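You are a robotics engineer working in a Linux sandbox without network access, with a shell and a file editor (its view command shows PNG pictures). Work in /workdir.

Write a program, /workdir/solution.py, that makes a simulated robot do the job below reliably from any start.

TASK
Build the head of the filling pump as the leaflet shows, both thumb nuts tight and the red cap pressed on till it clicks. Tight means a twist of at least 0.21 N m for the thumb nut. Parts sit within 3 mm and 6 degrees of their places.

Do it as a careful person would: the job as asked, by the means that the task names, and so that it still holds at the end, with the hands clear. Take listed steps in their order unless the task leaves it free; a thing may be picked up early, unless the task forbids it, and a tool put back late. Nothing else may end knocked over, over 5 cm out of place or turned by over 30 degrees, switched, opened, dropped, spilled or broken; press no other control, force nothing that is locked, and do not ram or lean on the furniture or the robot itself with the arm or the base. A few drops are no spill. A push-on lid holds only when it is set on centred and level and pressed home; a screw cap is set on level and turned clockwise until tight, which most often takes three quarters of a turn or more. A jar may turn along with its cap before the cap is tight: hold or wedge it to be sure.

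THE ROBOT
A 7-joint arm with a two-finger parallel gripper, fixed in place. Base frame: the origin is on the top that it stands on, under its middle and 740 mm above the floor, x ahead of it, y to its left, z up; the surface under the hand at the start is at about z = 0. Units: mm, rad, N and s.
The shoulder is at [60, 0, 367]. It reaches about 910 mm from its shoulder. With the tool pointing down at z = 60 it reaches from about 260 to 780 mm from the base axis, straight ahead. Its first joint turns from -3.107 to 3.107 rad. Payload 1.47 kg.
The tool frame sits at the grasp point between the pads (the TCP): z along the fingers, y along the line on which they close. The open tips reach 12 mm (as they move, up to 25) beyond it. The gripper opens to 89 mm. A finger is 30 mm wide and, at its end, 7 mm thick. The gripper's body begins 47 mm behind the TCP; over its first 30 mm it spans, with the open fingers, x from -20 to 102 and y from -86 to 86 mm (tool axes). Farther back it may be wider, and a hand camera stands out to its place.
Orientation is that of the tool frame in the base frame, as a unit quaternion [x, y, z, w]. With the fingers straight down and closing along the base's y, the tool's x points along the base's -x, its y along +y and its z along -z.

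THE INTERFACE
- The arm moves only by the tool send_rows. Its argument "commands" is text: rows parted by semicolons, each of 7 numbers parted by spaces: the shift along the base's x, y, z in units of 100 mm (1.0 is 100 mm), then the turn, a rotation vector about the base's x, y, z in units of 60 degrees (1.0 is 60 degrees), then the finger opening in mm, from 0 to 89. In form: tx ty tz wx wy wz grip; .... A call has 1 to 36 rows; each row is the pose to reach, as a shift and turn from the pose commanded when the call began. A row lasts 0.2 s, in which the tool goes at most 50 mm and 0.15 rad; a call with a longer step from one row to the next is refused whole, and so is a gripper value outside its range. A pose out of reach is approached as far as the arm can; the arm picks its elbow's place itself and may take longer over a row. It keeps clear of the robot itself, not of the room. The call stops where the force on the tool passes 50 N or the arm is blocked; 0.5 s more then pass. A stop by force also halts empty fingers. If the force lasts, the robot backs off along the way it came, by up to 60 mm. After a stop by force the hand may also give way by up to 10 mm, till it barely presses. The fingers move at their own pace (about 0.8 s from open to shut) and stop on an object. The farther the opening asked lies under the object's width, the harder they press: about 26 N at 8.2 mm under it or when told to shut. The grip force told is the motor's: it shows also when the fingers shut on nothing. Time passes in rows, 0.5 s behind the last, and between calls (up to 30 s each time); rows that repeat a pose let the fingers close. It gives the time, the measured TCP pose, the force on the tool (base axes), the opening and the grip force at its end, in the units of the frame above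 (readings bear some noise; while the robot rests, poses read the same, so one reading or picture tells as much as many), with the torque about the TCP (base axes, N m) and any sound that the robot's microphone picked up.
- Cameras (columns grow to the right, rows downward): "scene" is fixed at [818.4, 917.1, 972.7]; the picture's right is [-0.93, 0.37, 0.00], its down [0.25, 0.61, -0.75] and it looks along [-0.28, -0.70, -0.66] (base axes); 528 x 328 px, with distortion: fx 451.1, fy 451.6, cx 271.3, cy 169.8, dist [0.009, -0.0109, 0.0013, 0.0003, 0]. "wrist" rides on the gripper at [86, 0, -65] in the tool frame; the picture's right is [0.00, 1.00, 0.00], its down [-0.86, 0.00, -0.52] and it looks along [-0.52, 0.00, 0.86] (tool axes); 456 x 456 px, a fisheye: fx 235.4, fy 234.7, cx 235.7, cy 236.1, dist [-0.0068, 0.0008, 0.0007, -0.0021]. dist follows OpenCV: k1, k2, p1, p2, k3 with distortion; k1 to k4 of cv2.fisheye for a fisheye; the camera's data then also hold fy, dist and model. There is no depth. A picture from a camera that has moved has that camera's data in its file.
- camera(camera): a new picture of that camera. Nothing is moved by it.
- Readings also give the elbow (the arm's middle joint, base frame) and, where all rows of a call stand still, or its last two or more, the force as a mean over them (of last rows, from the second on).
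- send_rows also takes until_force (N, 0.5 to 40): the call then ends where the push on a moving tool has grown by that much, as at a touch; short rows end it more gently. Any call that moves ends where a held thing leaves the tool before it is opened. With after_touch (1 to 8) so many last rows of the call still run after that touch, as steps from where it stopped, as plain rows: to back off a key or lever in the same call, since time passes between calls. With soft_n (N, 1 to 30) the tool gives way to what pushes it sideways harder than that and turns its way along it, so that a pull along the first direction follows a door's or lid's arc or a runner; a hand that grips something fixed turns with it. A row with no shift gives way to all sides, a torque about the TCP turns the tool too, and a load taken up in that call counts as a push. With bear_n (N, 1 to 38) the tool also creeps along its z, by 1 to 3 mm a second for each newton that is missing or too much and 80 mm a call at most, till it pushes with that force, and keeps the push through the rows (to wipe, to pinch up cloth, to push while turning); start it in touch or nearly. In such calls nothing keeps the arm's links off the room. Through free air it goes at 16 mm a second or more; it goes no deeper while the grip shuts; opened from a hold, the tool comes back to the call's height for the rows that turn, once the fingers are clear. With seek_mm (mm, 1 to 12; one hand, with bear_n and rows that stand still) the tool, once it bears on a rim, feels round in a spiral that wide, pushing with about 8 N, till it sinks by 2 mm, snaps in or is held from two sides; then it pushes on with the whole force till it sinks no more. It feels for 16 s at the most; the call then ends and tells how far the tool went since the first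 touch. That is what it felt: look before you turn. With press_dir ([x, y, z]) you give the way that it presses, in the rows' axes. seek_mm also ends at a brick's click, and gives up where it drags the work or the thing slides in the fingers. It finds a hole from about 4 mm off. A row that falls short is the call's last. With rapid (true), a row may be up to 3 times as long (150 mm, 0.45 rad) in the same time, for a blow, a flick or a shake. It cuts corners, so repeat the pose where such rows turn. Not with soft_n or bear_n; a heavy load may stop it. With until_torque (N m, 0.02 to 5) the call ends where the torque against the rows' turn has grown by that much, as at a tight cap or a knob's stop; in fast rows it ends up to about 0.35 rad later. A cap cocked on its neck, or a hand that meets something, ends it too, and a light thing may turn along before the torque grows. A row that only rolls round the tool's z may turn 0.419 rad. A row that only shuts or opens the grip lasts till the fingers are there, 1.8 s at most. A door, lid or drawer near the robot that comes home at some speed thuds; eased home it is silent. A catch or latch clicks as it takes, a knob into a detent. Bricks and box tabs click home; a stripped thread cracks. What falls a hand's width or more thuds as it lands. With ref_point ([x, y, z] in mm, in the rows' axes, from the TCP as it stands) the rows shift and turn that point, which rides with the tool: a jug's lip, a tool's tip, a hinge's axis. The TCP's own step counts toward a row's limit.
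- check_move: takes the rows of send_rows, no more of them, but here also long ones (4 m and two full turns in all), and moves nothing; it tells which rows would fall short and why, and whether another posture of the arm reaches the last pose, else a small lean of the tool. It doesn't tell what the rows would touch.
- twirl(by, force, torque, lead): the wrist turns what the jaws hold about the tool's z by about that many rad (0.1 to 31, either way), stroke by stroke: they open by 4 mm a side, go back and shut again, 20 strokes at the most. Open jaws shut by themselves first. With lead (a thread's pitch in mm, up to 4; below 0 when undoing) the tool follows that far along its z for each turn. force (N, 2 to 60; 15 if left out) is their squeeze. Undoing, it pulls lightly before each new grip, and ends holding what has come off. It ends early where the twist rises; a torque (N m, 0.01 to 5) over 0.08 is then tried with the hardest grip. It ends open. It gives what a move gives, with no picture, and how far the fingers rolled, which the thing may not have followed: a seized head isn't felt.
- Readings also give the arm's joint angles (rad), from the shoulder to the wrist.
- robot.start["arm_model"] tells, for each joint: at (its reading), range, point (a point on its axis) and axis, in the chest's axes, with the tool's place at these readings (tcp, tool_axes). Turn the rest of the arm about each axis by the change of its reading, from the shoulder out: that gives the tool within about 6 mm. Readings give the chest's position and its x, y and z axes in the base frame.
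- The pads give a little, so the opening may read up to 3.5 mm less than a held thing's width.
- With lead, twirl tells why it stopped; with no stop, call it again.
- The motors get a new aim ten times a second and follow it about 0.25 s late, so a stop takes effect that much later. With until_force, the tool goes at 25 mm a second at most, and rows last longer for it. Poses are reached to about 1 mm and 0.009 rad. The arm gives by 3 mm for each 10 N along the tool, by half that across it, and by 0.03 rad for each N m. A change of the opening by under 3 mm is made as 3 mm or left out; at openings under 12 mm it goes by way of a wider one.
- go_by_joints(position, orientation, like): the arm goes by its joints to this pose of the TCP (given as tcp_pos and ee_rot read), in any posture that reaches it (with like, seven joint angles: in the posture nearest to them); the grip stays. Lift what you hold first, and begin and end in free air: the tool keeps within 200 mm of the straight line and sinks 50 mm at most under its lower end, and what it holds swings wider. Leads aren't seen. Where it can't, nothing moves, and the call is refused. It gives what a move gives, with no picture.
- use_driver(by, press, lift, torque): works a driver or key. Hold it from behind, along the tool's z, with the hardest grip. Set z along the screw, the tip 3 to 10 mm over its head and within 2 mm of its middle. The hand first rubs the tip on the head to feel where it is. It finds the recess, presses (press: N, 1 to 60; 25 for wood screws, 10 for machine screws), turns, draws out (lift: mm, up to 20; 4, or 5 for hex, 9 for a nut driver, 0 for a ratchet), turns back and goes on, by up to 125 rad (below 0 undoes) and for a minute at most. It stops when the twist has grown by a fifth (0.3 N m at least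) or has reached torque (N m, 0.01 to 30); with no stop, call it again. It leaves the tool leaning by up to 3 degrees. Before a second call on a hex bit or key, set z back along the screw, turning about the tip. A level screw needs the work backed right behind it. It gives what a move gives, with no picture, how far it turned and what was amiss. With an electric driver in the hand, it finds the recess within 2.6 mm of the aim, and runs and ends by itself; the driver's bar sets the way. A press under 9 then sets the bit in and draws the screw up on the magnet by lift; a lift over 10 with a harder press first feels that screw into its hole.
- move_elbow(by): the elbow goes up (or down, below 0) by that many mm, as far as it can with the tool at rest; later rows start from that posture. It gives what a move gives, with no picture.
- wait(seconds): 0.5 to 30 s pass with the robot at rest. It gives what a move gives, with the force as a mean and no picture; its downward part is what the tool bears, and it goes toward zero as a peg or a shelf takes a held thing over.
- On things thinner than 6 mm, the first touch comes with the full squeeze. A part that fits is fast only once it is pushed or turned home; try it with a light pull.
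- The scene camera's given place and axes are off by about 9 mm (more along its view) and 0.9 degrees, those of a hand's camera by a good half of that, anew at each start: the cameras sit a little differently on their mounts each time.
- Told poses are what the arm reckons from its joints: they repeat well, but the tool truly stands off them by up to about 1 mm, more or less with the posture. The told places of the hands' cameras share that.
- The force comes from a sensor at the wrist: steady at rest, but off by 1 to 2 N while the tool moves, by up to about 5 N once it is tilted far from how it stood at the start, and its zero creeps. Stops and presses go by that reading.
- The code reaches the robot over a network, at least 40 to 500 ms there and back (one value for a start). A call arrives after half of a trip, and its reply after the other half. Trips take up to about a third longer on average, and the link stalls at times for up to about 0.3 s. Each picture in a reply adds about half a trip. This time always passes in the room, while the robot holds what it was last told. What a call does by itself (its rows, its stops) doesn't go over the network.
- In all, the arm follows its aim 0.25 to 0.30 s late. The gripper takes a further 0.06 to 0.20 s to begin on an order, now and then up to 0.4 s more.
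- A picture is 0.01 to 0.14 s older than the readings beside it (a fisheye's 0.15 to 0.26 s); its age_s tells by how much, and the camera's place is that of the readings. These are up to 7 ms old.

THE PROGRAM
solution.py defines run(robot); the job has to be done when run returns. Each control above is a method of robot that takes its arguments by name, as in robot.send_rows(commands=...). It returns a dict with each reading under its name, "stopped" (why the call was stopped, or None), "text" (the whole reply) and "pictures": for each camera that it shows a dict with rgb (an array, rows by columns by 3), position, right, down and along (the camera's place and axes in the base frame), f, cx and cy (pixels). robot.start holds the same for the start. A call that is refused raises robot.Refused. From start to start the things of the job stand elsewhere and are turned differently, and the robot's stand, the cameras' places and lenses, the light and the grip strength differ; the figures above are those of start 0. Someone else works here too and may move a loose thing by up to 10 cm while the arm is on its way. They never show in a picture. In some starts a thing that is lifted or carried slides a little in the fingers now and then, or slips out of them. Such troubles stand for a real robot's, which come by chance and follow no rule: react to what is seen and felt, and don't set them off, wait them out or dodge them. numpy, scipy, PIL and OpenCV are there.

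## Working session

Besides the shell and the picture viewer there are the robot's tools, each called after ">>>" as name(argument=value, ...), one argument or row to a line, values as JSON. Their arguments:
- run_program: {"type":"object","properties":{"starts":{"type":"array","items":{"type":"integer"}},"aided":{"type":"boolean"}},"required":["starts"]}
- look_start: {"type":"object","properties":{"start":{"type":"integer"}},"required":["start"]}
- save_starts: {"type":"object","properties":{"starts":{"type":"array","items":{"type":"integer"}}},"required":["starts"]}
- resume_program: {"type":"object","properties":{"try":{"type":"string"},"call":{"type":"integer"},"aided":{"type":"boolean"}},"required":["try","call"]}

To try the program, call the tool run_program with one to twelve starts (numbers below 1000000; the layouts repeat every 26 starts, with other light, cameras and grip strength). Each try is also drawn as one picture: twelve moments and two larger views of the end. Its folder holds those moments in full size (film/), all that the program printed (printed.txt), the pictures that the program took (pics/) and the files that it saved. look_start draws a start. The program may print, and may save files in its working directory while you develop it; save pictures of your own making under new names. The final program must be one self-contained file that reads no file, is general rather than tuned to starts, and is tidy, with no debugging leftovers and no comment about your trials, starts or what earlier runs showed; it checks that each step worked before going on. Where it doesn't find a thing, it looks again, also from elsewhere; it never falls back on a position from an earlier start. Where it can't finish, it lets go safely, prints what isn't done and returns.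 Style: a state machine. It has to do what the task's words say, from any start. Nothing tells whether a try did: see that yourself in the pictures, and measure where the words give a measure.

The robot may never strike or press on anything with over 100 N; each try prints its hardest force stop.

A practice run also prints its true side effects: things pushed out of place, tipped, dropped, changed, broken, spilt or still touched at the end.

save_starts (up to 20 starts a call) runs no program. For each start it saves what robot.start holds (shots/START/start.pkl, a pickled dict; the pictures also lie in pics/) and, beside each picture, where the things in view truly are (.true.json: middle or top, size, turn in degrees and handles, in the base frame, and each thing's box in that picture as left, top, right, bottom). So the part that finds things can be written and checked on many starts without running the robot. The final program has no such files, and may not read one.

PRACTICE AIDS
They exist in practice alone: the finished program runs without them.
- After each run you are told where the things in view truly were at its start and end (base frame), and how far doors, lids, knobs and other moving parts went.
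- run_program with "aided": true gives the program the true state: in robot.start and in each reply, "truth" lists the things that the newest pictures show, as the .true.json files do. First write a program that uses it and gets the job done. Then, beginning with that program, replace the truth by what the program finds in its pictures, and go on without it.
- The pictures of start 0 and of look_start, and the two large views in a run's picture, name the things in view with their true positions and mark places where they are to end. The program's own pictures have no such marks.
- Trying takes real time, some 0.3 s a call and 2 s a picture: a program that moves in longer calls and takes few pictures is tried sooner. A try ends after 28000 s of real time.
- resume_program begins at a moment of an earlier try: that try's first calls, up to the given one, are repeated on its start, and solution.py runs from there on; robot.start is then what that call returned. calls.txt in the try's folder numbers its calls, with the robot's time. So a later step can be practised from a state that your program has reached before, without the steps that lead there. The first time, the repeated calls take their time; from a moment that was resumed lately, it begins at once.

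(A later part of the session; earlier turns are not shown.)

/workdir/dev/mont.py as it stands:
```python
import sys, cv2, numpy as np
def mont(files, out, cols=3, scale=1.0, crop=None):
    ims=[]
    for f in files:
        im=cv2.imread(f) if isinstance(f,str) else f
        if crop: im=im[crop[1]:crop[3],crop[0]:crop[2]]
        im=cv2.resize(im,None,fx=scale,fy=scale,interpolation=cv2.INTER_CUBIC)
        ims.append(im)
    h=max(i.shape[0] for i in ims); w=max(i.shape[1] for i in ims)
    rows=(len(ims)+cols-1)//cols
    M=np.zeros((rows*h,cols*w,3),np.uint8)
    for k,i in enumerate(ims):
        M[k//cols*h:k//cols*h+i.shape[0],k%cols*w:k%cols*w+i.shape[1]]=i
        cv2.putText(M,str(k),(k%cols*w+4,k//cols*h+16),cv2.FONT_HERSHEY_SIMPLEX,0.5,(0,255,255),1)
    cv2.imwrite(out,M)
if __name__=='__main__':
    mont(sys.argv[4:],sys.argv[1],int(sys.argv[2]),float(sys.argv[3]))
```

View /workdir/v/b.png

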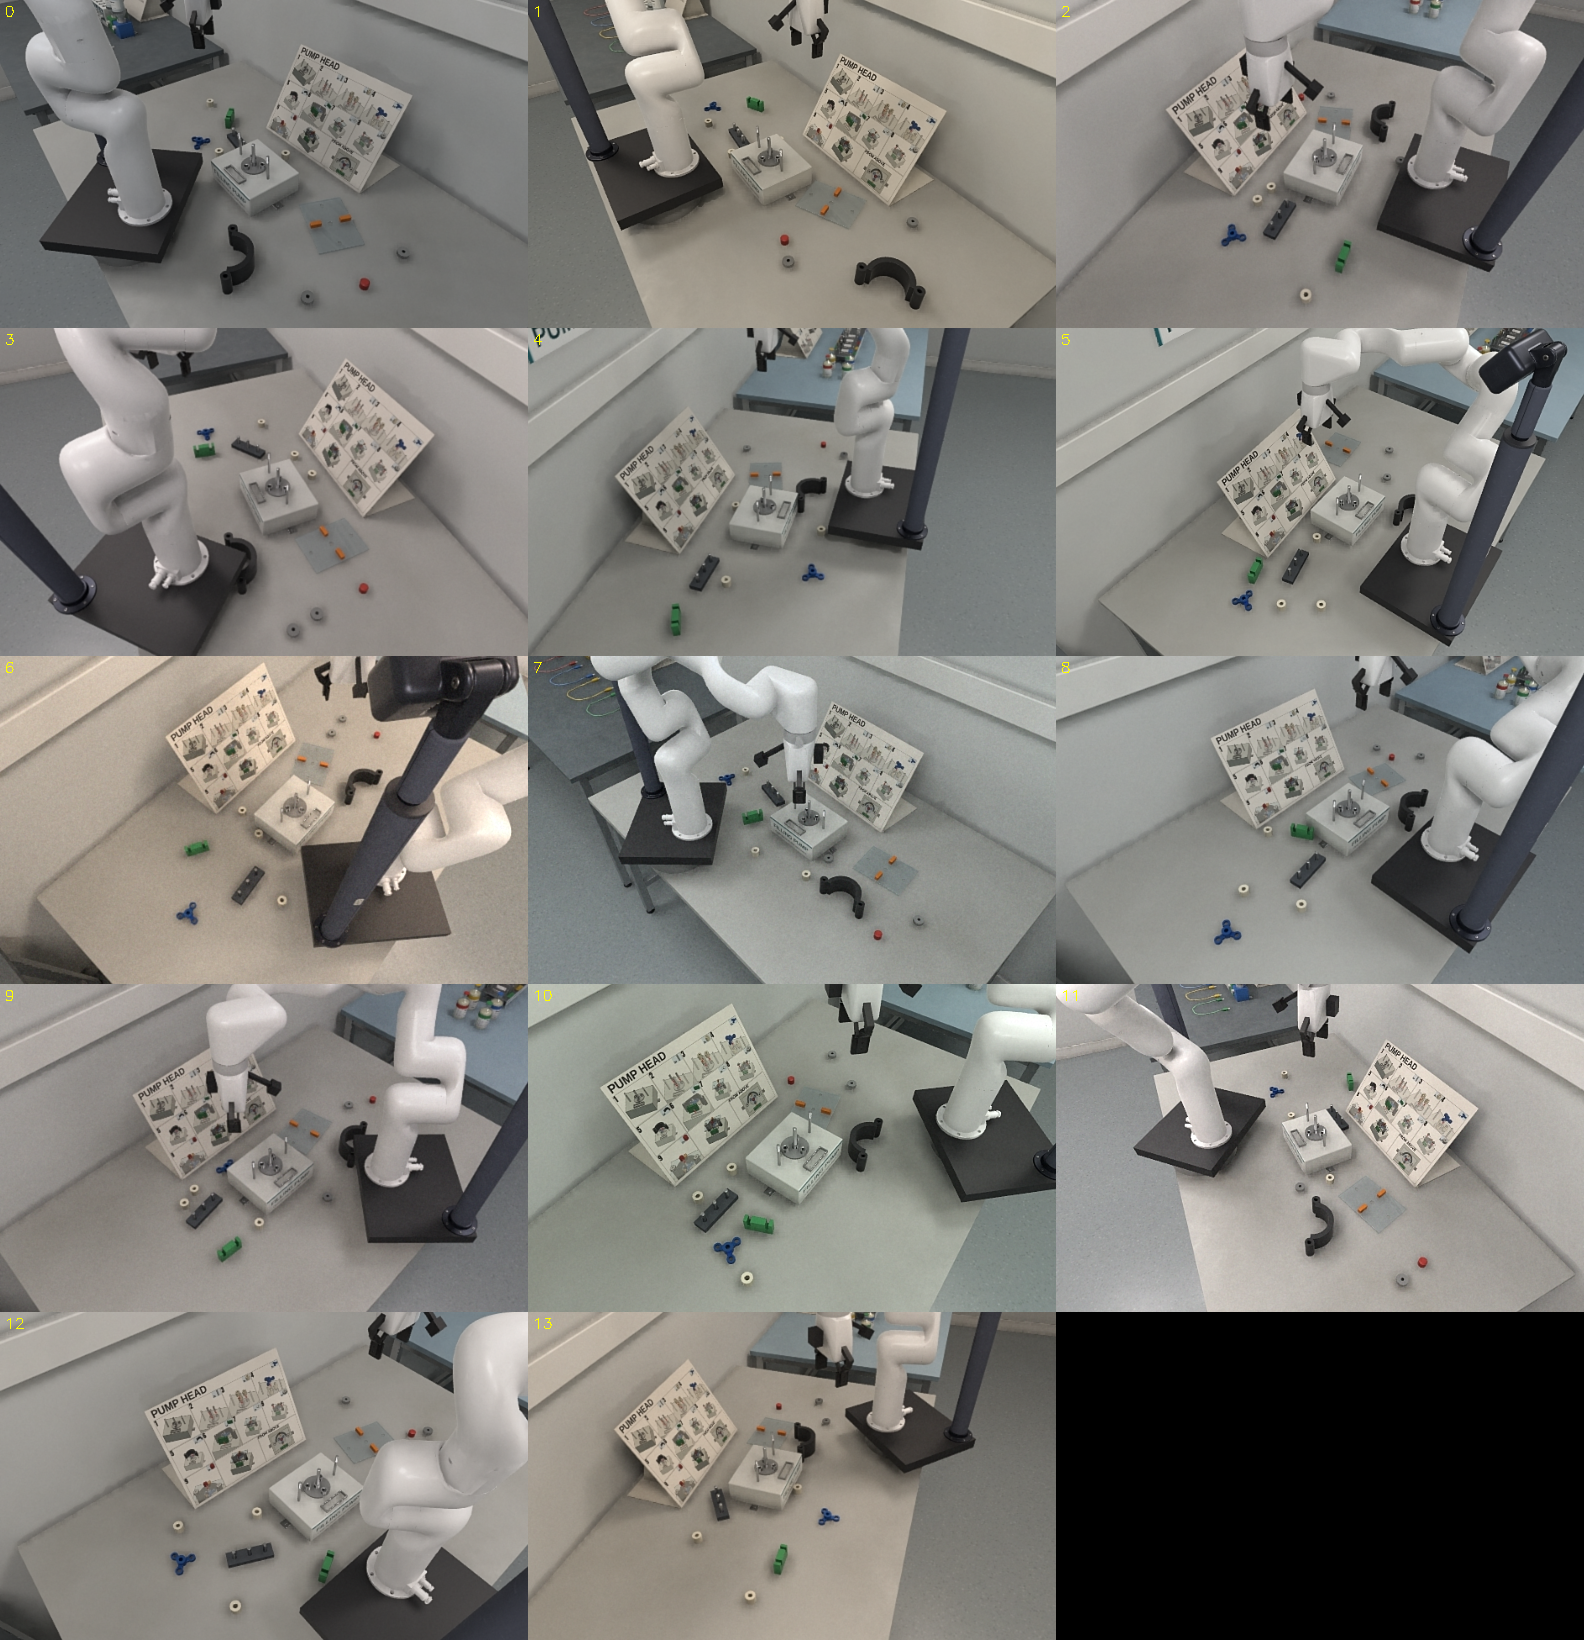

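```bash
cd /workdir; cat > dev/base.py <<'E'
import numpy as np, cv2, pickle, time
from scipy.spatial.transform import Rotation as Rot

def down(yaw=0.0, tilt=0.0):
    """tool down; camera looks along heading yaw; tilt leans the fingers toward the heading"""
    return (Rot.from_euler('z', yaw) * Rot.from_euler('y', -tilt) * Rot.from_quat([0, 1, 0, 0]))

class Arm:
    def __init__(s, robot):
        s.r = robot; s.last = robot.start; s.grip = float(min(89,robot.start['finger_gap'])); s.log=[]
    @property
    def p(s): return np.array(s.last['tcp_pos'], float)
    @property
    def R(s): return Rot.from_quat(s.last['ee_rot'])
    def rows(s, rows, **kw):
        txt = '; '.join(' '.join(f'{v:.5f}' for v in [*(np.array(d)/100), *(np.array(w)/(np.pi/3)), g]) for d, w, g in rows)
        s.last = s.r.send_rows(commands=txt, **kw)
        return s.last
    def go(s, p, R=None, grip=None, step=40, astep=0.13, **kw):
        if grip is not None: s.grip = grip
        for _ in range(3):
            d = np.array(p, float) - s.p
            w = (R * s.R.inv()).as_rotvec() if R is not None else np.zeros(3)
            n = max(1, int(np.ceil(max(np.linalg.norm(d)/step, np.linalg.norm(w)/astep))))
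            r = s.rows([(d*k/n, w*k/n, s.grip) for k in range(1, min(n,36)+1)], **kw)
            if n<=36 or r['stopped']: break
        return r
    def pic(s, cam='wrist', tag=''):
        r = s.r.camera(camera=cam)
        p = dict(r['pictures'][cam]); p['tcp']=s.p; p['quat']=s.R.as_quat(); p['tag']=tag; p['gap']=s.last['finger_gap']
        if 'truth' in r: p['truth']=r['truth']
        s.log.append(p)
        return r
    def save(s): pickle.dump(s.log, open('log.pkl','wb'))
E
cat > dev/e1.py <<'E'
def run(robot):
    a = Arm(robot)
    print(robot.start.get('truth'))
    # leaflet at 644,50 yaw -90
    r=a.go([380,50,330], down(0,0.4)); print(r['text']); print(r.keys(), r['pictures'].keys())
    r=a.pic(); print(r['text'])
    for z,x in ((235,570),(165,520),(105,480)):
        for y in (200,100,0,-100):
            if z<150: a.go([a.p[0],a.p[1],200],down(0,0.4)); a.go([x,y,200],down(0,0.4))
            r=a.go([x,y,max(z,175) if -120<y<130 and z<150 else z], down(0,0.4)); print(r['tcp_pos'],r['stopped'])
            a.pic()
    a.go([380,50,330], down(0,0))
    a.pic()
    a.save()
E
cat dev/base.py dev/e1.py > solution.py; python3 dev/mont.py v/a.png 2 2 shots/20/pics/000_scene.png shots/20/pics/000_wrist.png
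```

```text
(no output)
```

>>> run_program(
  starts=[20],
  aided=true,
)

```text
start 20: the program ran to its end; ended at 36 s after 36 calls; force stops 0; side effects: none; picture: runs/004_start20/film.png
truly, at the start (base frame, mm): roller pin middle [311.0, 304.0, 26.0], turned -83.0 degrees; pump roller middle [507.0, 247.0, 11.0], turned 44.0 degrees; roller pin middle [316.0, 264.0, 26.0], turned -83.0 degrees; pump roller middle [390.0, 432.0, 11.0], turned -107.0 degrees; roller pin middle [321.0, 224.0, 26.0], turned -83.0 degrees; pump roller middle [245.0, 360.0, 11.0], turned -50.0 degrees; rotor star middle [321.0, 532.0, 9.0], turned -62.0 degrees; curved track middle [242.0, -129.0, 29.0], turned -76.0 degrees; tube guide middle [424.0, 180.0, 21.0], turned -152.0 degrees; pump cover middle [425.0, -198.0, 10.0], turned 75.0 degrees; thumb nut middle [385.0, -420.0, 8.0], turned -85.0 degrees; thumb nut middle [541.0, -347.0, 8.0], turned 25.0 degrees; shaft cap middle [462.0, -338.0, 10.0], turned 11.0 degrees; leaflet middle [644.0, 50.0, 133.0], turned -90.0 degrees
truly, at the end (base frame, mm): roller pin middle [311.0, 304.0, 26.0], turned -83.0 degrees; pump roller middle [507.0, 247.0, 11.0], turned 44.0 degrees; roller pin middle [316.0, 264.0, 26.0], turned -83.0 degrees; pump roller middle [390.0, 432.0, 11.0], turned -107.0 degrees; roller pin middle [321.0, 224.0, 26.0], turned -83.0 degrees; pump roller middle [245.0, 360.0, 11.0], turned -50.0 degrees; rotor star middle [321.0, 532.0, 9.0], turned -62.0 degrees; curved track middle [242.0, -129.0, 29.0], turned -76.0 degrees; tube guide middle [424.0, 180.0, 21.0], turned -152.0 degrees; pump cover middle [425.0, -198.0, 10.0], turned 75.0 degrees; thumb nut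 middle [385.0, -420.0, 8.0], turned -85.0 degrees; thumb nut middle [541.0, -347.0, 8.0], turned 25.0 degrees; shaft cap middle [462.0, -338.0, 10.0], turned 11.0 degrees; leaflet middle [644.0, 50.0, 133.0], turned -90.0 degrees; pin block middle [316.0, 264.0, 8.0], turned -83.0 degrees
name': 'pump roller', 'centre': [390.0, 432.0, 11.0], 'size': [26.0, 26.0, 22.0], 'yaw': -107.0, 'tilt': 0, 'foot_top_z': [0.0, 22.0]}, {'name': 'roller pin', 'centre': [321.0, 224.0, 26.0], 'size': [10.0, 10.0, 44.0], 'yaw': -83.0, 'tilt': 0, 'foot_top_z': [4.0, 48.0]}, {'name': 'pump roller', 'centre': [245.0, 360.0, 11.0], 'size': [26.0, 26.0, 22.0], 'yaw': -50.0, 'tilt': 0, 'foot_top_z': [0.0, 22.0]}, {'name': 'rotor star', 'centre': [321.0, 532.0, 9.0], 'size': [64.0, 58.0, 18.0], 'yaw': -62.0, 'tilt': 0, 'foot_top_z': [0.0, 18.0]}, {'name': 'curved track', 'centre': [242.0, -129.0, 29.0], 'size': [156.0, 69.0, 58.0], 'yaw': -76.0, 'tilt': 0, 'foot_top_z': [0.0, 58.0]}, {'name': 'tube guide', 'centre': [424.0, 180.0, 21.0], 'size': [70.0, 18.0, 42.0], 'yaw': -152.0, 'tilt': 0, 'foot_top_z': [0.0, 42.0]}, {'name': 'pump cover', 'centre': [425.0, -198.0, 10.0], 'size': [168.0, 120.0, 20.0], 'yaw': 75.0, 'tilt': 0, 'foot_top_z': [0.0, 20.0]}, {'name': 'thumb nut', 'centre': [385.0, -420.0, 8.0], 'size': [29.0, 29.0, 16.0], 'yaw': -85.0, 'tilt': 0, 'foot_top_z': [0.0, 16.0]}, {'name': 'thumb nut', 'centre': [541.0, -347.0, 8.0], 'size': [29.0, 29.0, 16.0], 'yaw': 25.0, 'tilt': 0, 'foot_top_z': [0.0, 16.0]}, {'name': 'shaft cap', 'centre': [462.0, -338.0, 10.0], 'size': [22.0, 22.0, 20.0], 'yaw': 11.0, 'tilt': 0, 'foot_top_z': [0.0, 20.0]}, {'name': 'leaflet', 'centre': [644.0, 50.0, 133.0], 'size': [420.0, 193.0, 265.0], 'yaw': -90.0, 'tilt': 0, 'foot_top_z': [0.0, 265.0]}]
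time_s: 1.4
tcp_pos: [379.7, 50.0, 330.6]
ee_rot: [0.001, 0.98, -0.001, 0.197]
ft_force: [-0.4, -0.1, -0.6]
torque: [0.0, -0.11, 0.0]
finger_gap: 88.8
finger_force: 0.1
joint angles: [1.138, -1.178, -0.744, 2.754, -1.002, 1.23, -2.19]
elbow: [-14.9, -247.0, 515.2]
joints allow a turn about the tool's z of: [6.283, -1.047]
chest position: [0.0, 0.1, 366.7]
chest axes: [[1.0, 0.0, 0.0], [0.0, 1.0, 0.0], [0.0, 0.0, 1.0]]
dict_keys(['stopped', 'text', 'time_s', 'tcp_pos', 'ee_rot', 'ft_force', 'torque', 'finger_gap', 'finger_force', 'joint angles', 'elbow', "joints allow a turn about the tool's z of", 'chest position', 'chest axes', 'truth', 'pictures']) dict_keys([])
taken
[571.2, 199.9, 234.8] None
[568.3, 100.4, 234.1] None
[570.5, -0.4, 236.0] None
[570.6, -99.8, 234.0] None
[520.5, 199.9, 165.0] None
[519.0, 100.2, 165.7] None
[519.8, -0.3, 164.2] None
[520.8, -99.6, 165.4] None
[479.6, 200.6, 104.9] None
[480.7, 100.5, 175.1] None
[480.4, -0.0, 175.1] None
[480.4, -99.8, 175.4] None
```

```bash
cd /workdir; ls runs/004_start20 runs/004_start20/pics runs/004_start20/film; head -c 1500 runs/004_start20/calls.txt; python3 dev/mont.py v/a.png 4 1 $(ls runs/004_start20/pics/*wrist.png | head -16)
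```

```text
runs/004_start20:
calls.txt
film
film.png
log.pkl
pics
printed.txt
solution.py

runs/004_start20/film:
00_0s.png
01_6s.png
02_6s.png
03_12s.png
04_17s.png
05_17s.png
06_22s.png
07_22s.png
08_27s.png
09_33s.png
10_33s.png
11_36s.png

runs/004_start20/pics:
000_scene.json
000_scene.png
000_wrist.json
000_wrist.png
002_wrist.json
002_wrist.png
004_wrist.json
004_wrist.png
007_wrist.json
007_wrist.png
009_wrist.json
009_wrist.png
011_wrist.json
011_wrist.png
014_wrist.json
014_wrist.png
016_wrist.json
016_wrist.png
018_wrist.json
018_wrist.png
021_wrist.json
021_wrist.png
026_wrist.json
026_wrist.png
030_wrist.json
030_wrist.png
035_wrist.json
035_wrist.png
040_wrist.json
040_wrist.png
042_wrist.json
042_wrist.png
1 1.4 s send_rows
2 1.7 s camera
3 3.9 s send_rows
4 4.2 s camera
5 5.6 s send_rows
6 5.9 s camera
7 7.3 s send_rows
8 7.6 s camera
9 9.0 s send_rows
10 9.2 s camera
11 11.7 s send_rows
12 12.0 s camera
13 13.4 s send_rows
14 13.6 s camera
15 15.1 s send_rows
16 15.3 s camera
17 16.8 s send_rows
18 17.0 s camera
19 18.1 s send_rows
20 20.4 s send_rows
21 21.8 s send_rows
22 22.0 s camera
23 23.4 s send_rows
24 24.8 s send_rows
25 25.8 s send_rows
26 26.0 s camera
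27 27.0 s send_rows
28 28.3 s send_rows
29 29.3 s send_rows
30 29.5 s camera
31 30.6 s send_rows
32 31.9 s send_rows
33 32.8 s send_rows
34 33.1 s camera
35 35.1 s send_rows
36 35.4 s camera
```

View /workdir/v/a.png

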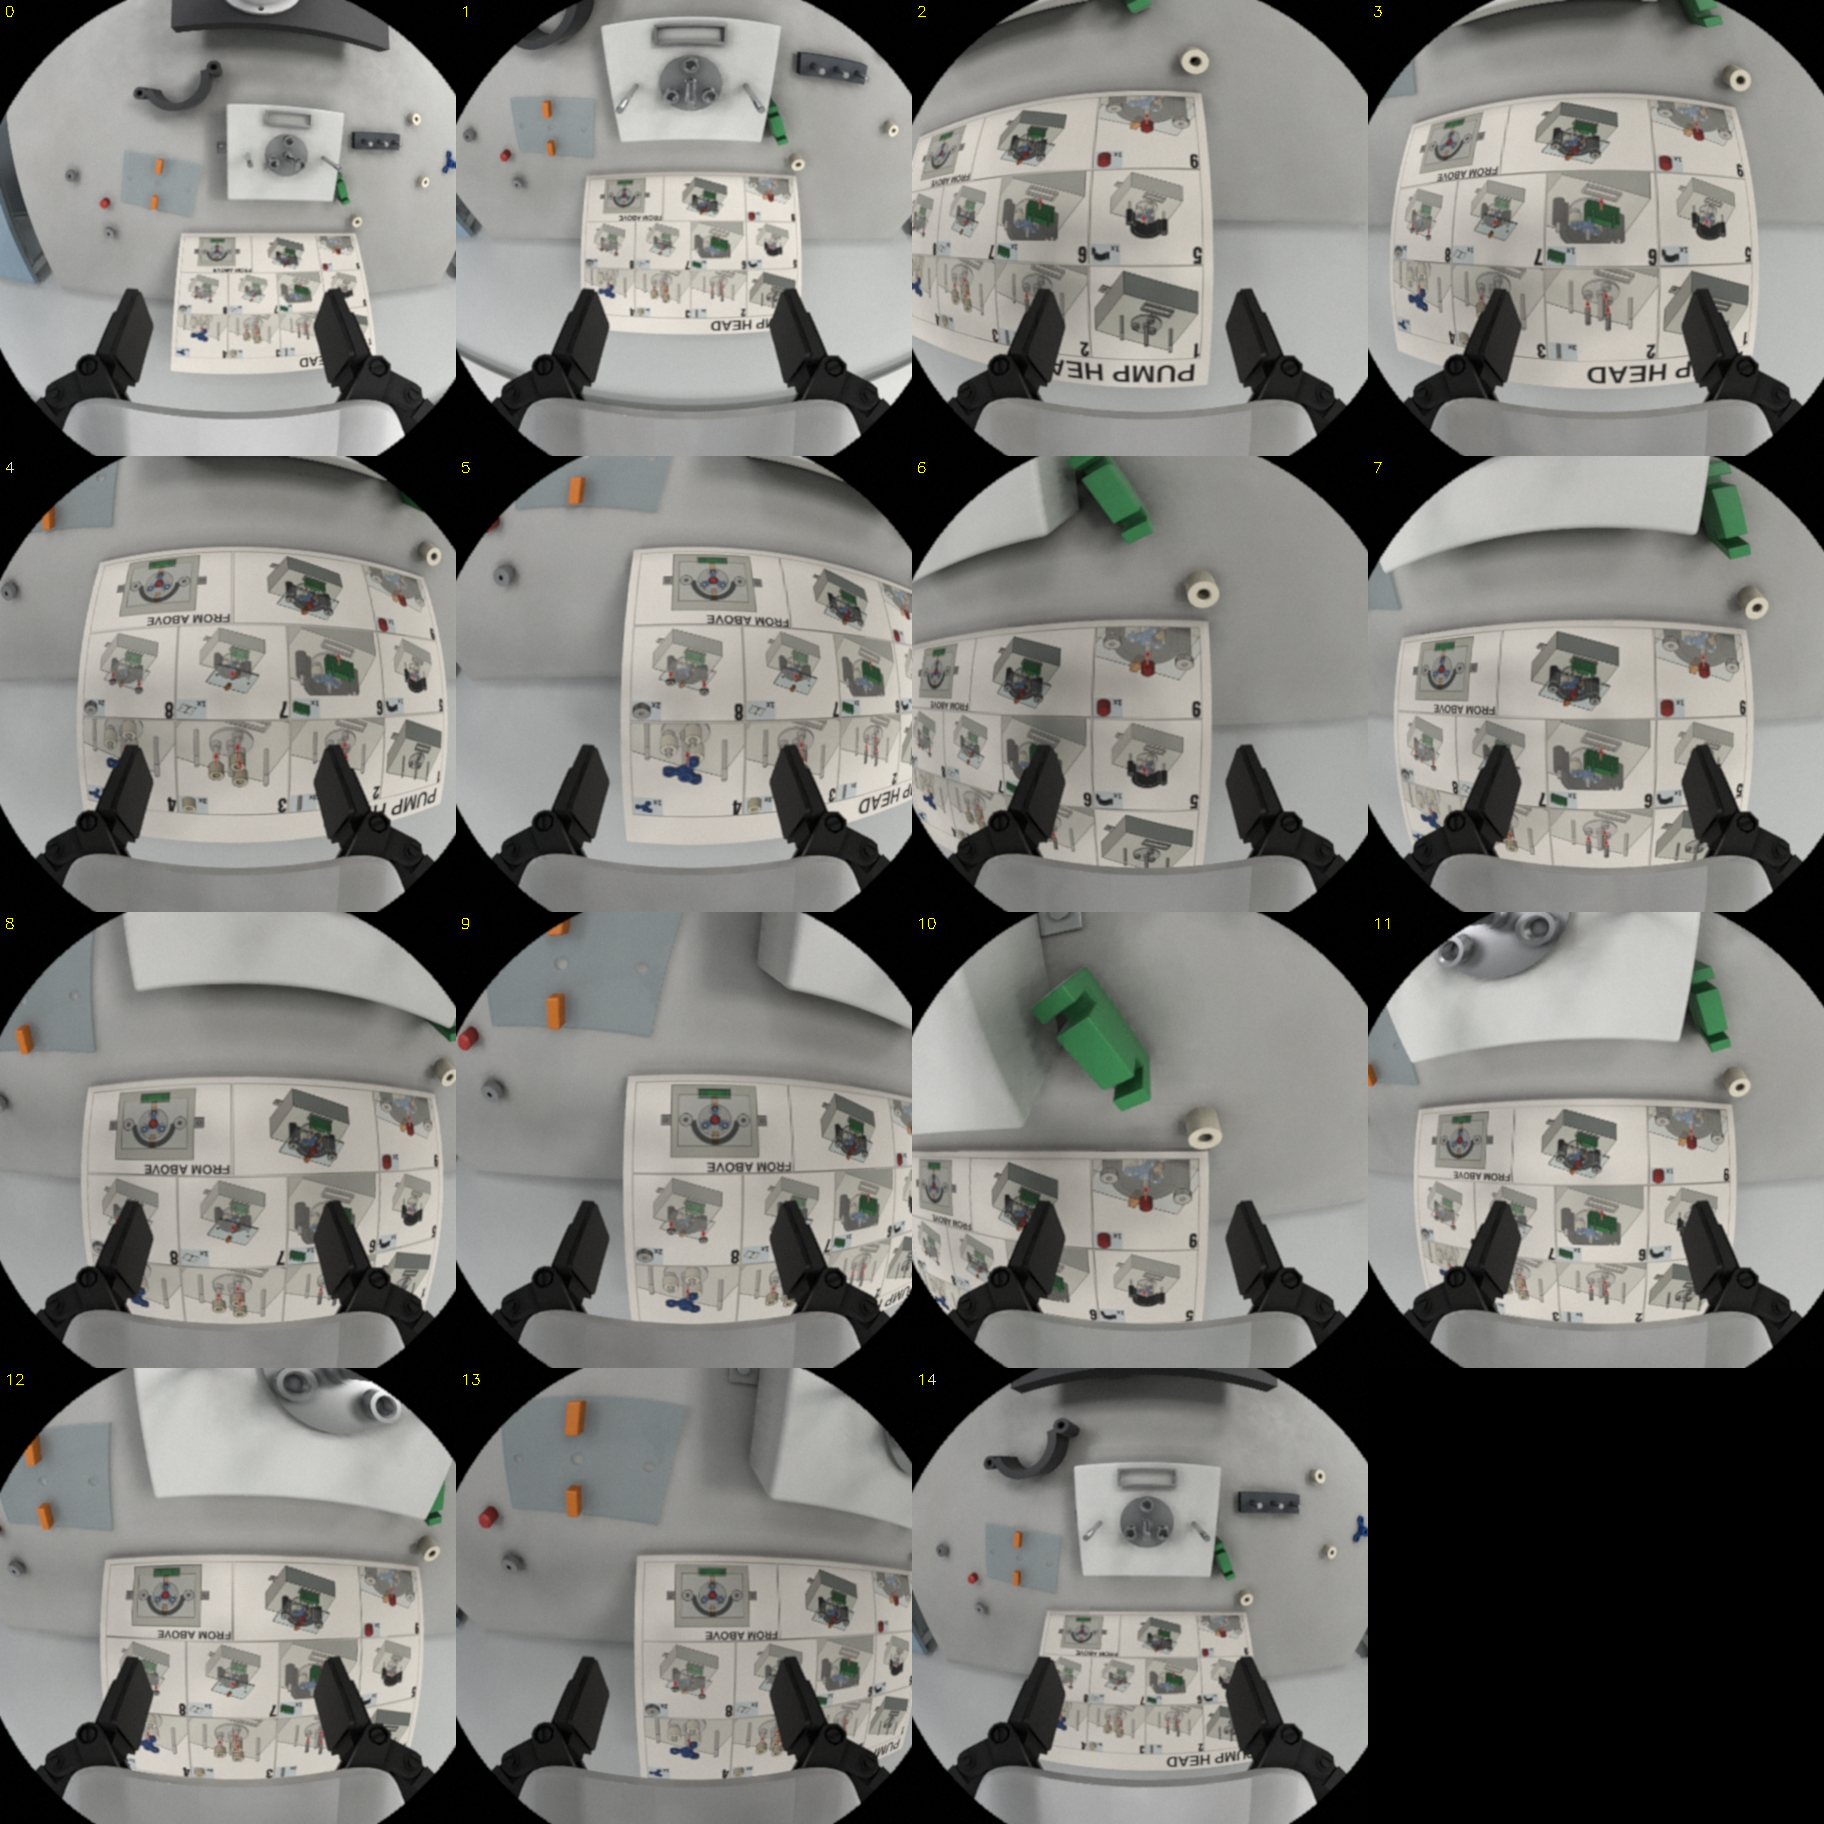

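View /workdir/runs/004_start20/film.png

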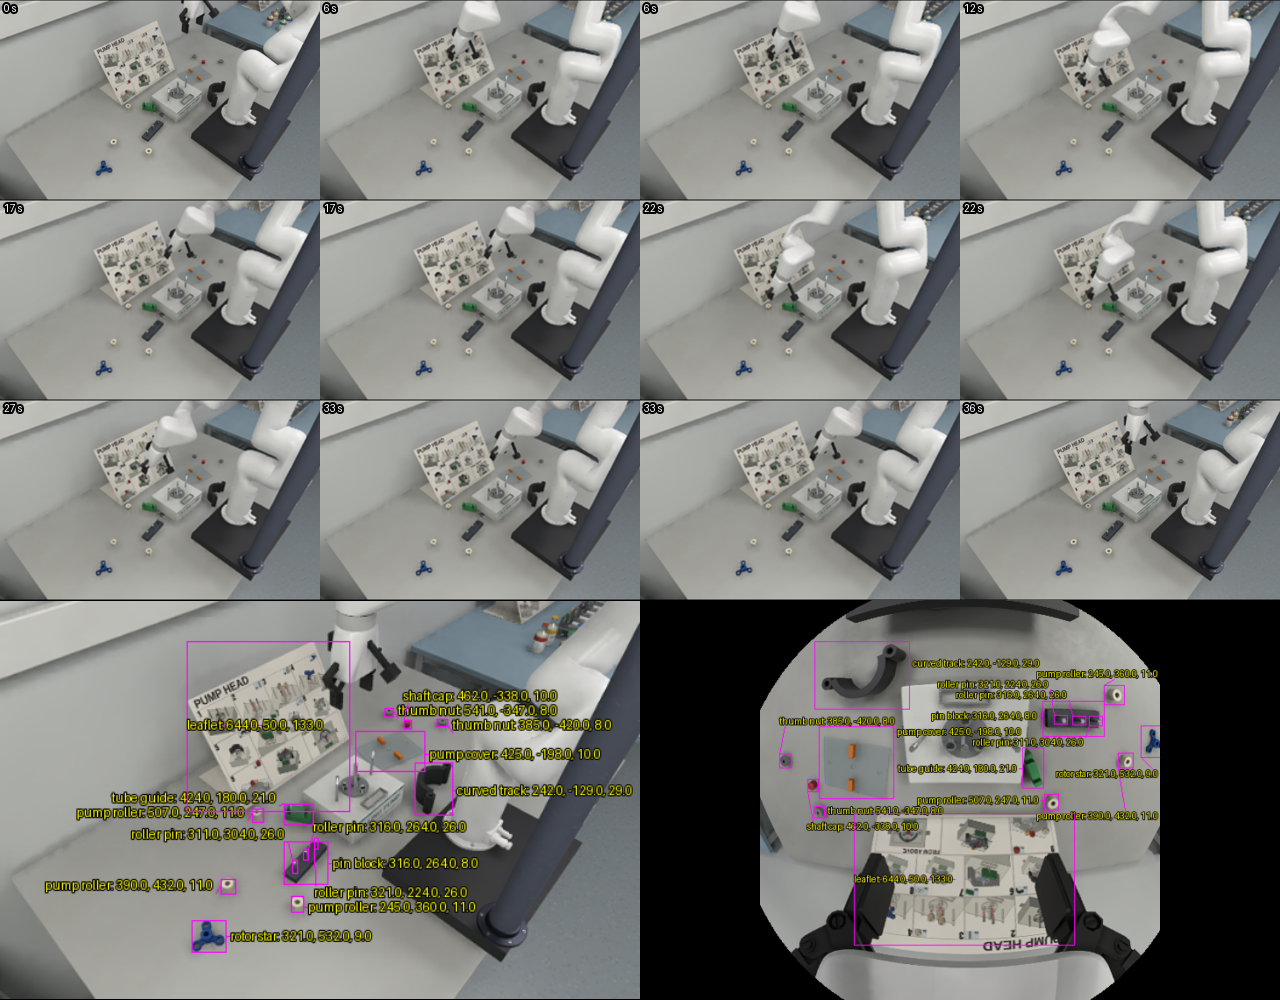

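```bash
cd /workdir; cat > dev/cam.py <<'E'
import numpy as np, cv2
def project(c,P):
    P=np.asarray(P,float); d=P-c['position']
    x=d@c['right']; y=d@c['down']; z=d@c['along']
    k=c['dist']
    if c['model']=='fisheye':
        r=np.hypot(x,y); th=np.arctan2(r,z); t2=th*th
        s=th*(1+t2*(k[0]+t2*(k[1]+t2*(k[2]+t2*k[3]))))/np.maximum(r,1e-9)
        u=x*s; v=y*s
    else:
        x=x/z;y=y/z; r2=x*x+y*y; g=1+r2*(k[0]+r2*(k[1]+r2*k[4]))
        u=x*g+2*k[2]*x*y+k[3]*(r2+2*x*x); v=y*g+k[2]*(r2+2*y*y)+2*k[3]*x*y
    return np.stack([c['f']*u+c['cx'],c['fy']*v+c['cy']],-1)
def ray(c,uv):
    uv=np.asarray(uv,float); u=(uv[...,0]-c['cx'])/c['f']; v=(uv[...,1]-c['cy'])/c['fy']; k=c['dist']
    if c['model']=='fisheye':
        r=np.hypot(u,v); th=r.copy()
        for _ in range(8):
            t2=th*th; th=r/(1+t2*(k[0]+t2*(k[1]+t2*(k[2]+t2*k[3]))))
        s=np.sin(th)/np.maximum(r,1e-9); d=np.stack([u*s,v*s,np.cos(th)],-1)
    else:
        d=np.stack([u,v,np.ones_like(u)],-1); d/=np.linalg.norm(d,axis=-1,keepdims=True)
    return d@np.stack([c['right'],c['down'],c['along']])
def onplane(c,uv,z):
    d=ray(c,uv); t=(z-c['position'][2])/d[...,2]
    return c['position']+d*t[...,None]
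def warp(c,o,ex,ey,w,h,interp=cv2.INTER_CUBIC):
    g=np.asarray(o,float)+np.arange(w)[None,:,None]*np.asarray(ex,float)+np.arange(h)[:,None,None]*np.asarray(ey,float)
    m=project(c,g).astype(np.float32)
    return cv2.remap(c['rgb'],m[...,0],m[...,1],interp)
def top(c,x,y,z,half,res):
    n=int(2*half/res)+1
    return warp(c,[x+half,y+half,z],[0,-res,0],[-res,0,0],n,n)
E
cat > dev/t1.py <<'E'
import sys; sys.path.insert(0,'dev')
from cam import *; import pickle
L=pickle.load(open('runs/004_start20/log.pkl','rb'))
up=np.array([190,0,265.]);up/=np.linalg.norm(up)
o=np.array([548,265,0])+up*330
res=0.25
ims=[];ws=[]
for c in L[1:13]:
    im=warp(c,o,[0,-res,0],-up*res,1720,1340).astype(np.float32)
    g=o+np.arange(1720)[None,:,None]*np.array([0,-res,0])+np.arange(1340)[:,None,None]*(-up*res)
    uv=project(c,g); d=np.linalg.norm(g-c['position'],axis=-1)
    ok=(uv[...,1]<280)|((uv[...,0]>160)&(uv[...,0]<310)&(uv[...,1]<385))
    a=np.linalg.norm(np.gradient(uv,axis=0),axis=-1)*np.linalg.norm(np.gradient(uv,axis=1),axis=-1)
    ims.append(im); ws.append(ok*a*(np.linalg.norm(uv-235,axis=-1)<210))
k=np.argmax(ws,0); out=np.take_along_axis(np.array(ims),k[None,...,None],0)[0]
out=out+1.2*(out-cv2.GaussianBlur(out,(0,0),4))
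cv2.imwrite('v/a.png',np.clip(out*1.15,0,255).astype(np.uint8)[...,::-1])
E
python3 dev/t1.py
```

```text
(no output)
```

View /workdir/v/a.png

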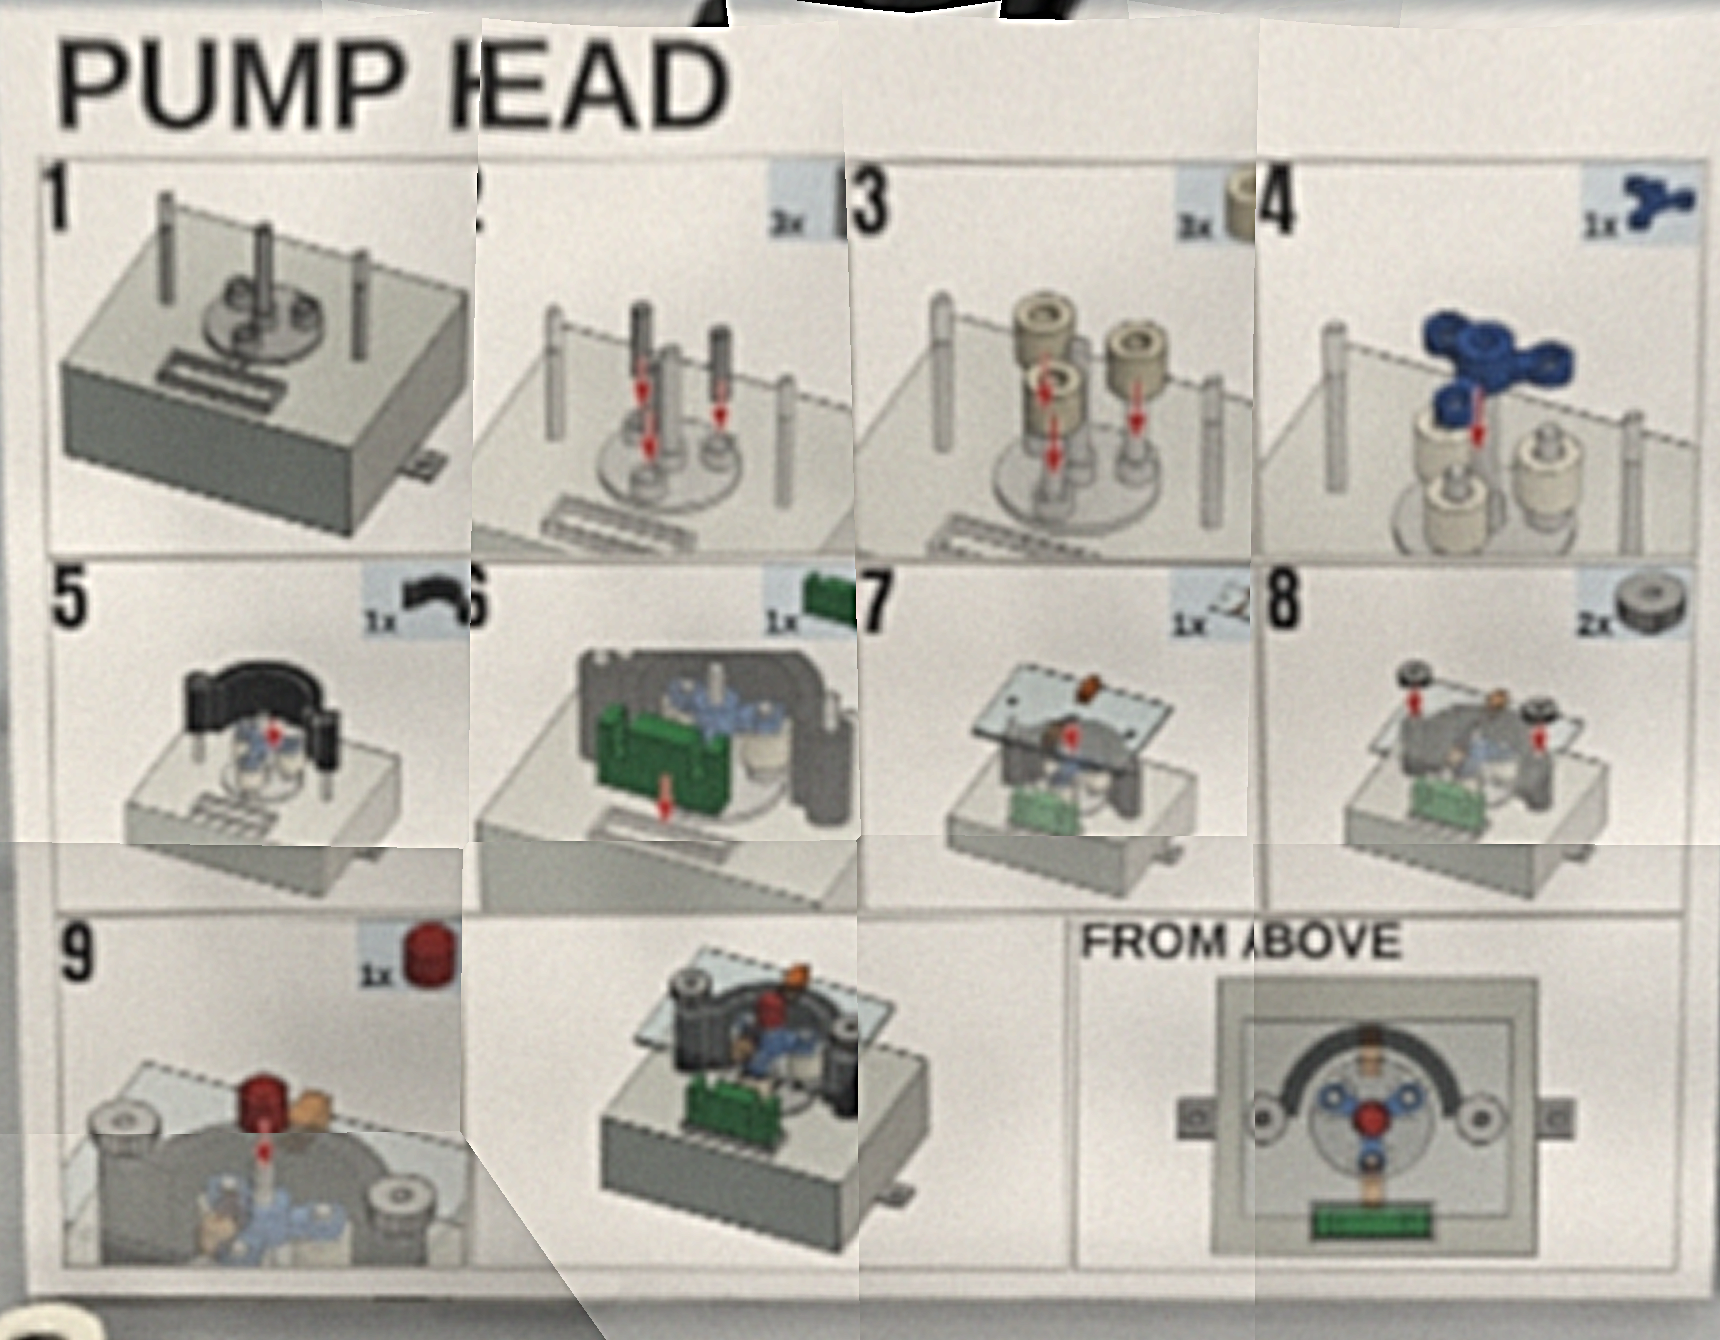

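```bash
cd /workdir; cat > dev/e2.py <<'E'
def look(a, pt, yaw, dist, tilt=0.0, safe=260, ang=0.45):
    R=down(yaw,tilt)
    cam=np.array([86,0,-65.]); d=np.array([-np.sin(ang),0,np.cos(ang)])
    p=np.array(pt)-R.apply(cam+d*dist)
    r=a.go(p,R); 
    r=a.go(p,R)
    print(np.round(p),yaw,r['tcp_pos'],r['stopped'],r['joint angles'])
    a.pic(tag=(pt,yaw,dist))
def run(robot):
    a = Arm(robot)
    r=robot.go_by_joints(position=[380,50,300],orientation=down(np.pi).as_quat().tolist(),like=[0.1,-0.3,0,1.2,0,1.5,0.1]); a.last=r; print(r['text'])
    a.pic('scene')
    H=[375,50,100]
    for yaw in (np.pi, np.pi*1.25,np.pi*1.5,np.pi*1.75,np.pi*1.5,np.pi,np.pi*.75,np.pi*.5,np.pi*.25):
        look(a,H,yaw,175)
        if abs(yaw-np.pi*1.5)<.01: a.pic('scene')
    look(a,H,np.pi*.5,260)
    look(a,H,np.pi,260)
    for pt,ys in (([316,264,30],(1,0.6)),([245,360,11],(1,)),([321,532,9],(1,1.5)),([424,180,21],(1.4,)),([242,-129,29],(1,0.6)),([425,-198,10],(1,0.6)),([385,-420,8],(1,0.5)),([462,-338,10],(1,))):
        for y in ys:
            a.go([a.p[0],a.p[1],230]); a.go([pt[0],pt[1],230],down(y*np.pi))
            look(a,pt,y*np.pi,150 if pt[0]!=424 else 220)
    for g in (60,30,10,0):
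        r=a.go(a.p+[0,0,20],grip=g); r=a.go(a.p); print(r['text']); a.pic(tag=g)
    a.save()
E
cat dev/base.py dev/e2.py > solution.py
```

```text
(no output)
```

>>> run_program(
  starts=[20],
)

```text
start 20: the program ran to its end; ended at 147 s after 114 calls; force stops 0; side effects: none; picture: runs/005_start20/film.png
truly, at the start (base frame, mm): roller pin middle [311.0, 304.0, 26.0], turned -83.0 degrees; pump roller middle [507.0, 247.0, 11.0], turned 44.0 degrees; roller pin middle [316.0, 264.0, 26.0], turned -83.0 degrees; pump roller middle [390.0, 432.0, 11.0], turned -107.0 degrees; roller pin middle [321.0, 224.0, 26.0], turned -83.0 degrees; pump roller middle [245.0, 360.0, 11.0], turned -50.0 degrees; rotor star middle [321.0, 532.0, 9.0], turned -62.0 degrees; curved track middle [242.0, -129.0, 29.0], turned -76.0 degrees; tube guide middle [424.0, 180.0, 21.0], turned -152.0 degrees; pump cover middle [425.0, -198.0, 10.0], turned 75.0 degrees; thumb nut middle [385.0, -420.0, 8.0], turned -85.0 degrees; thumb nut middle [541.0, -347.0, 8.0], turned 25.0 degrees; shaft cap middle [462.0, -338.0, 10.0], turned 11.0 degrees; leaflet middle [644.0, 50.0, 133.0], turned -90.0 degrees
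truly, at the end (base frame, mm): roller pin middle [311.0, 304.0, 26.0], turned -83.0 degrees; pump roller middle [507.0, 247.0, 11.0], turned 44.0 degrees; roller pin middle [316.0, 264.0, 26.0], turned -83.0 degrees; pump roller middle [390.0, 432.0, 11.0], turned -107.0 degrees; roller pin middle [321.0, 224.0, 26.0], turned -83.0 degrees; pump roller middle [245.0, 360.0, 11.0], turned -50.0 degrees; rotor star middle [321.0, 532.0, 9.0], turned -62.0 degrees; curved track middle [242.0, -129.0, 29.0], turned -76.0 degrees; tube guide middle [424.0, 180.0, 21.0], turned -152.0 degrees; pump cover middle [425.0, -198.0, 10.0], turned 75.0 degrees; thumb nut middle [385.0, -420.0, 8.0], turned -85.0 degrees; thumb nut middle [541.0, -347.0, 8.0], turned 25.0 degrees; shaft cap middle [462.0, -338.0, 10.0], turned 11.0 degrees; leaflet middle [644.0, 50.0, 133.0], turned -90.0 degrees
[ 236. -109.   99.] 1.8849555921538759 [241.0, -123.7, 198.9] None [-2.642, 1.616, 1.972, 2.941, -1.183, 1.688, 1.569]
[ 404. -198.   80.] 3.141592653589793 [404.0, -198.6, 80.1] None [-2.0, 1.639, 1.471, 2.389, -1.695, 1.545, 0.389]
[ 419. -178.   80.] 1.8849555921538759 [418.5, -178.2, 80.3] None [-1.902, 1.499, 1.435, 2.367, -1.618, 1.426, 1.723]
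[ 364. -420.   78.] 3.141592653589793 [363.8, -420.7, 78.4] None [-2.086, 1.676, 1.529, 1.923, -1.677, 1.566, -0.164]
[ 385. -399.   78.] 1.5707963267948966 [385.3, -399.1, 78.5] None [-2.03, 1.592, 1.48, 1.939, -1.623, 1.496, 1.477]
[ 441. -338.   80.] 3.141592653589793 [442.1, -338.0, 80.2] None [-1.885, 1.646, 1.515, 1.96, -1.658, 1.548, 0.08]
time_s: 139.5
tcp_pos: [441.7, -338.1, 100.3]
ee_rot: [1.0, 0.001, 0.0, 0.0]
ft_force: [-0.1, -0.2, 0.1]
mean force: [-0.1, -0.14, 0.06]
torque: [0.03, 0.0, 0.0]
finger_gap: 60.0
finger_force: 0.0
joint angles: [-1.888, 1.614, 1.546, 1.969, -1.621, 1.564, 0.079]
elbow: [18.0, -294.0, 353.1]
joints allow a turn about the tool's z of: [2.967, -3.142]
chest position: [0.0, 0.1, 366.7]
chest axes: [[1.0, 0.0, 0.0], [0.0, 1.0, 0.0], [0.0, 0.0, 1.0]]
time_s: 141.7
tcp_pos: [441.9, -338.3, 120.2]
ee_rot: [1.0, 0.001, 0.0, 0.0]
ft_force: [-0.1, -0.2, -0.3]
mean force: [-0.05, -0.19, -0.41]
torque: [0.03, 0.0, 0.0]
finger_gap: 30.1
finger_force: 0.1
joint angles: [-1.888, 1.602, 1.588, 1.969, -1.593, 1.6, 0.079]
elbow: [18.9, -295.0, 358.8]
joints allow a turn about the tool's z of: [2.967, -3.142]
chest position: [0.0, 0.1, 366.7]
chest axes: [[1.0, 0.0, 0.0], [0.0, 1.0, 0.0], [0.0, 0.0, 1.0]]
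time_s: 143.9
tcp_pos: [442.0, -338.5, 140.6]
ee_rot: [1.0, 0.001, 0.0, 0.0]
ft_force: [-0.3, -0.5, 0.1]
mean force: [-0.32, -0.34, 0.03]
torque: [0.07, -0.05, 0.0]
finger_gap: 9.9
finger_force: 0.1
joint angles: [-1.887, 1.571, 1.623, 1.967, -1.552, 1.618, 0.079]
elbow: [19.0, -295.1, 369.9]
joints allow a turn about the tool's z of: [2.967, -3.142]
chest position: [0.0, 0.1, 366.7]
chest axes: [[1.0, 0.0, 0.0], [0.0, 1.0, 0.0], [0.0, 0.0, 1.0]]
time_s: 146.7
tcp_pos: [441.4, -338.0, 160.8]
ee_rot: [1.0, 0.001, 0.0, 0.0]
ft_force: [0.4, -0.6, -0.1]
mean force: [0.29, -0.49, -0.03]
torque: [0.1, 0.05, 0.0]
finger_gap: 0.0
finger_force: 22.0
joint angles: [-1.883, 1.559, 1.667, 1.963, -1.524, 1.655, 0.08]
elbow: [19.1, -295.0, 374.9]
joints allow a turn about the tool's z of: [2.967, -3.142]
chest position: [0.0, 0.1, 366.7]
chest axes: [[1.0, 0.0, 0.0], [0.0, 1.0, 0.0], [0.0, 0.0, 1.0]]
```

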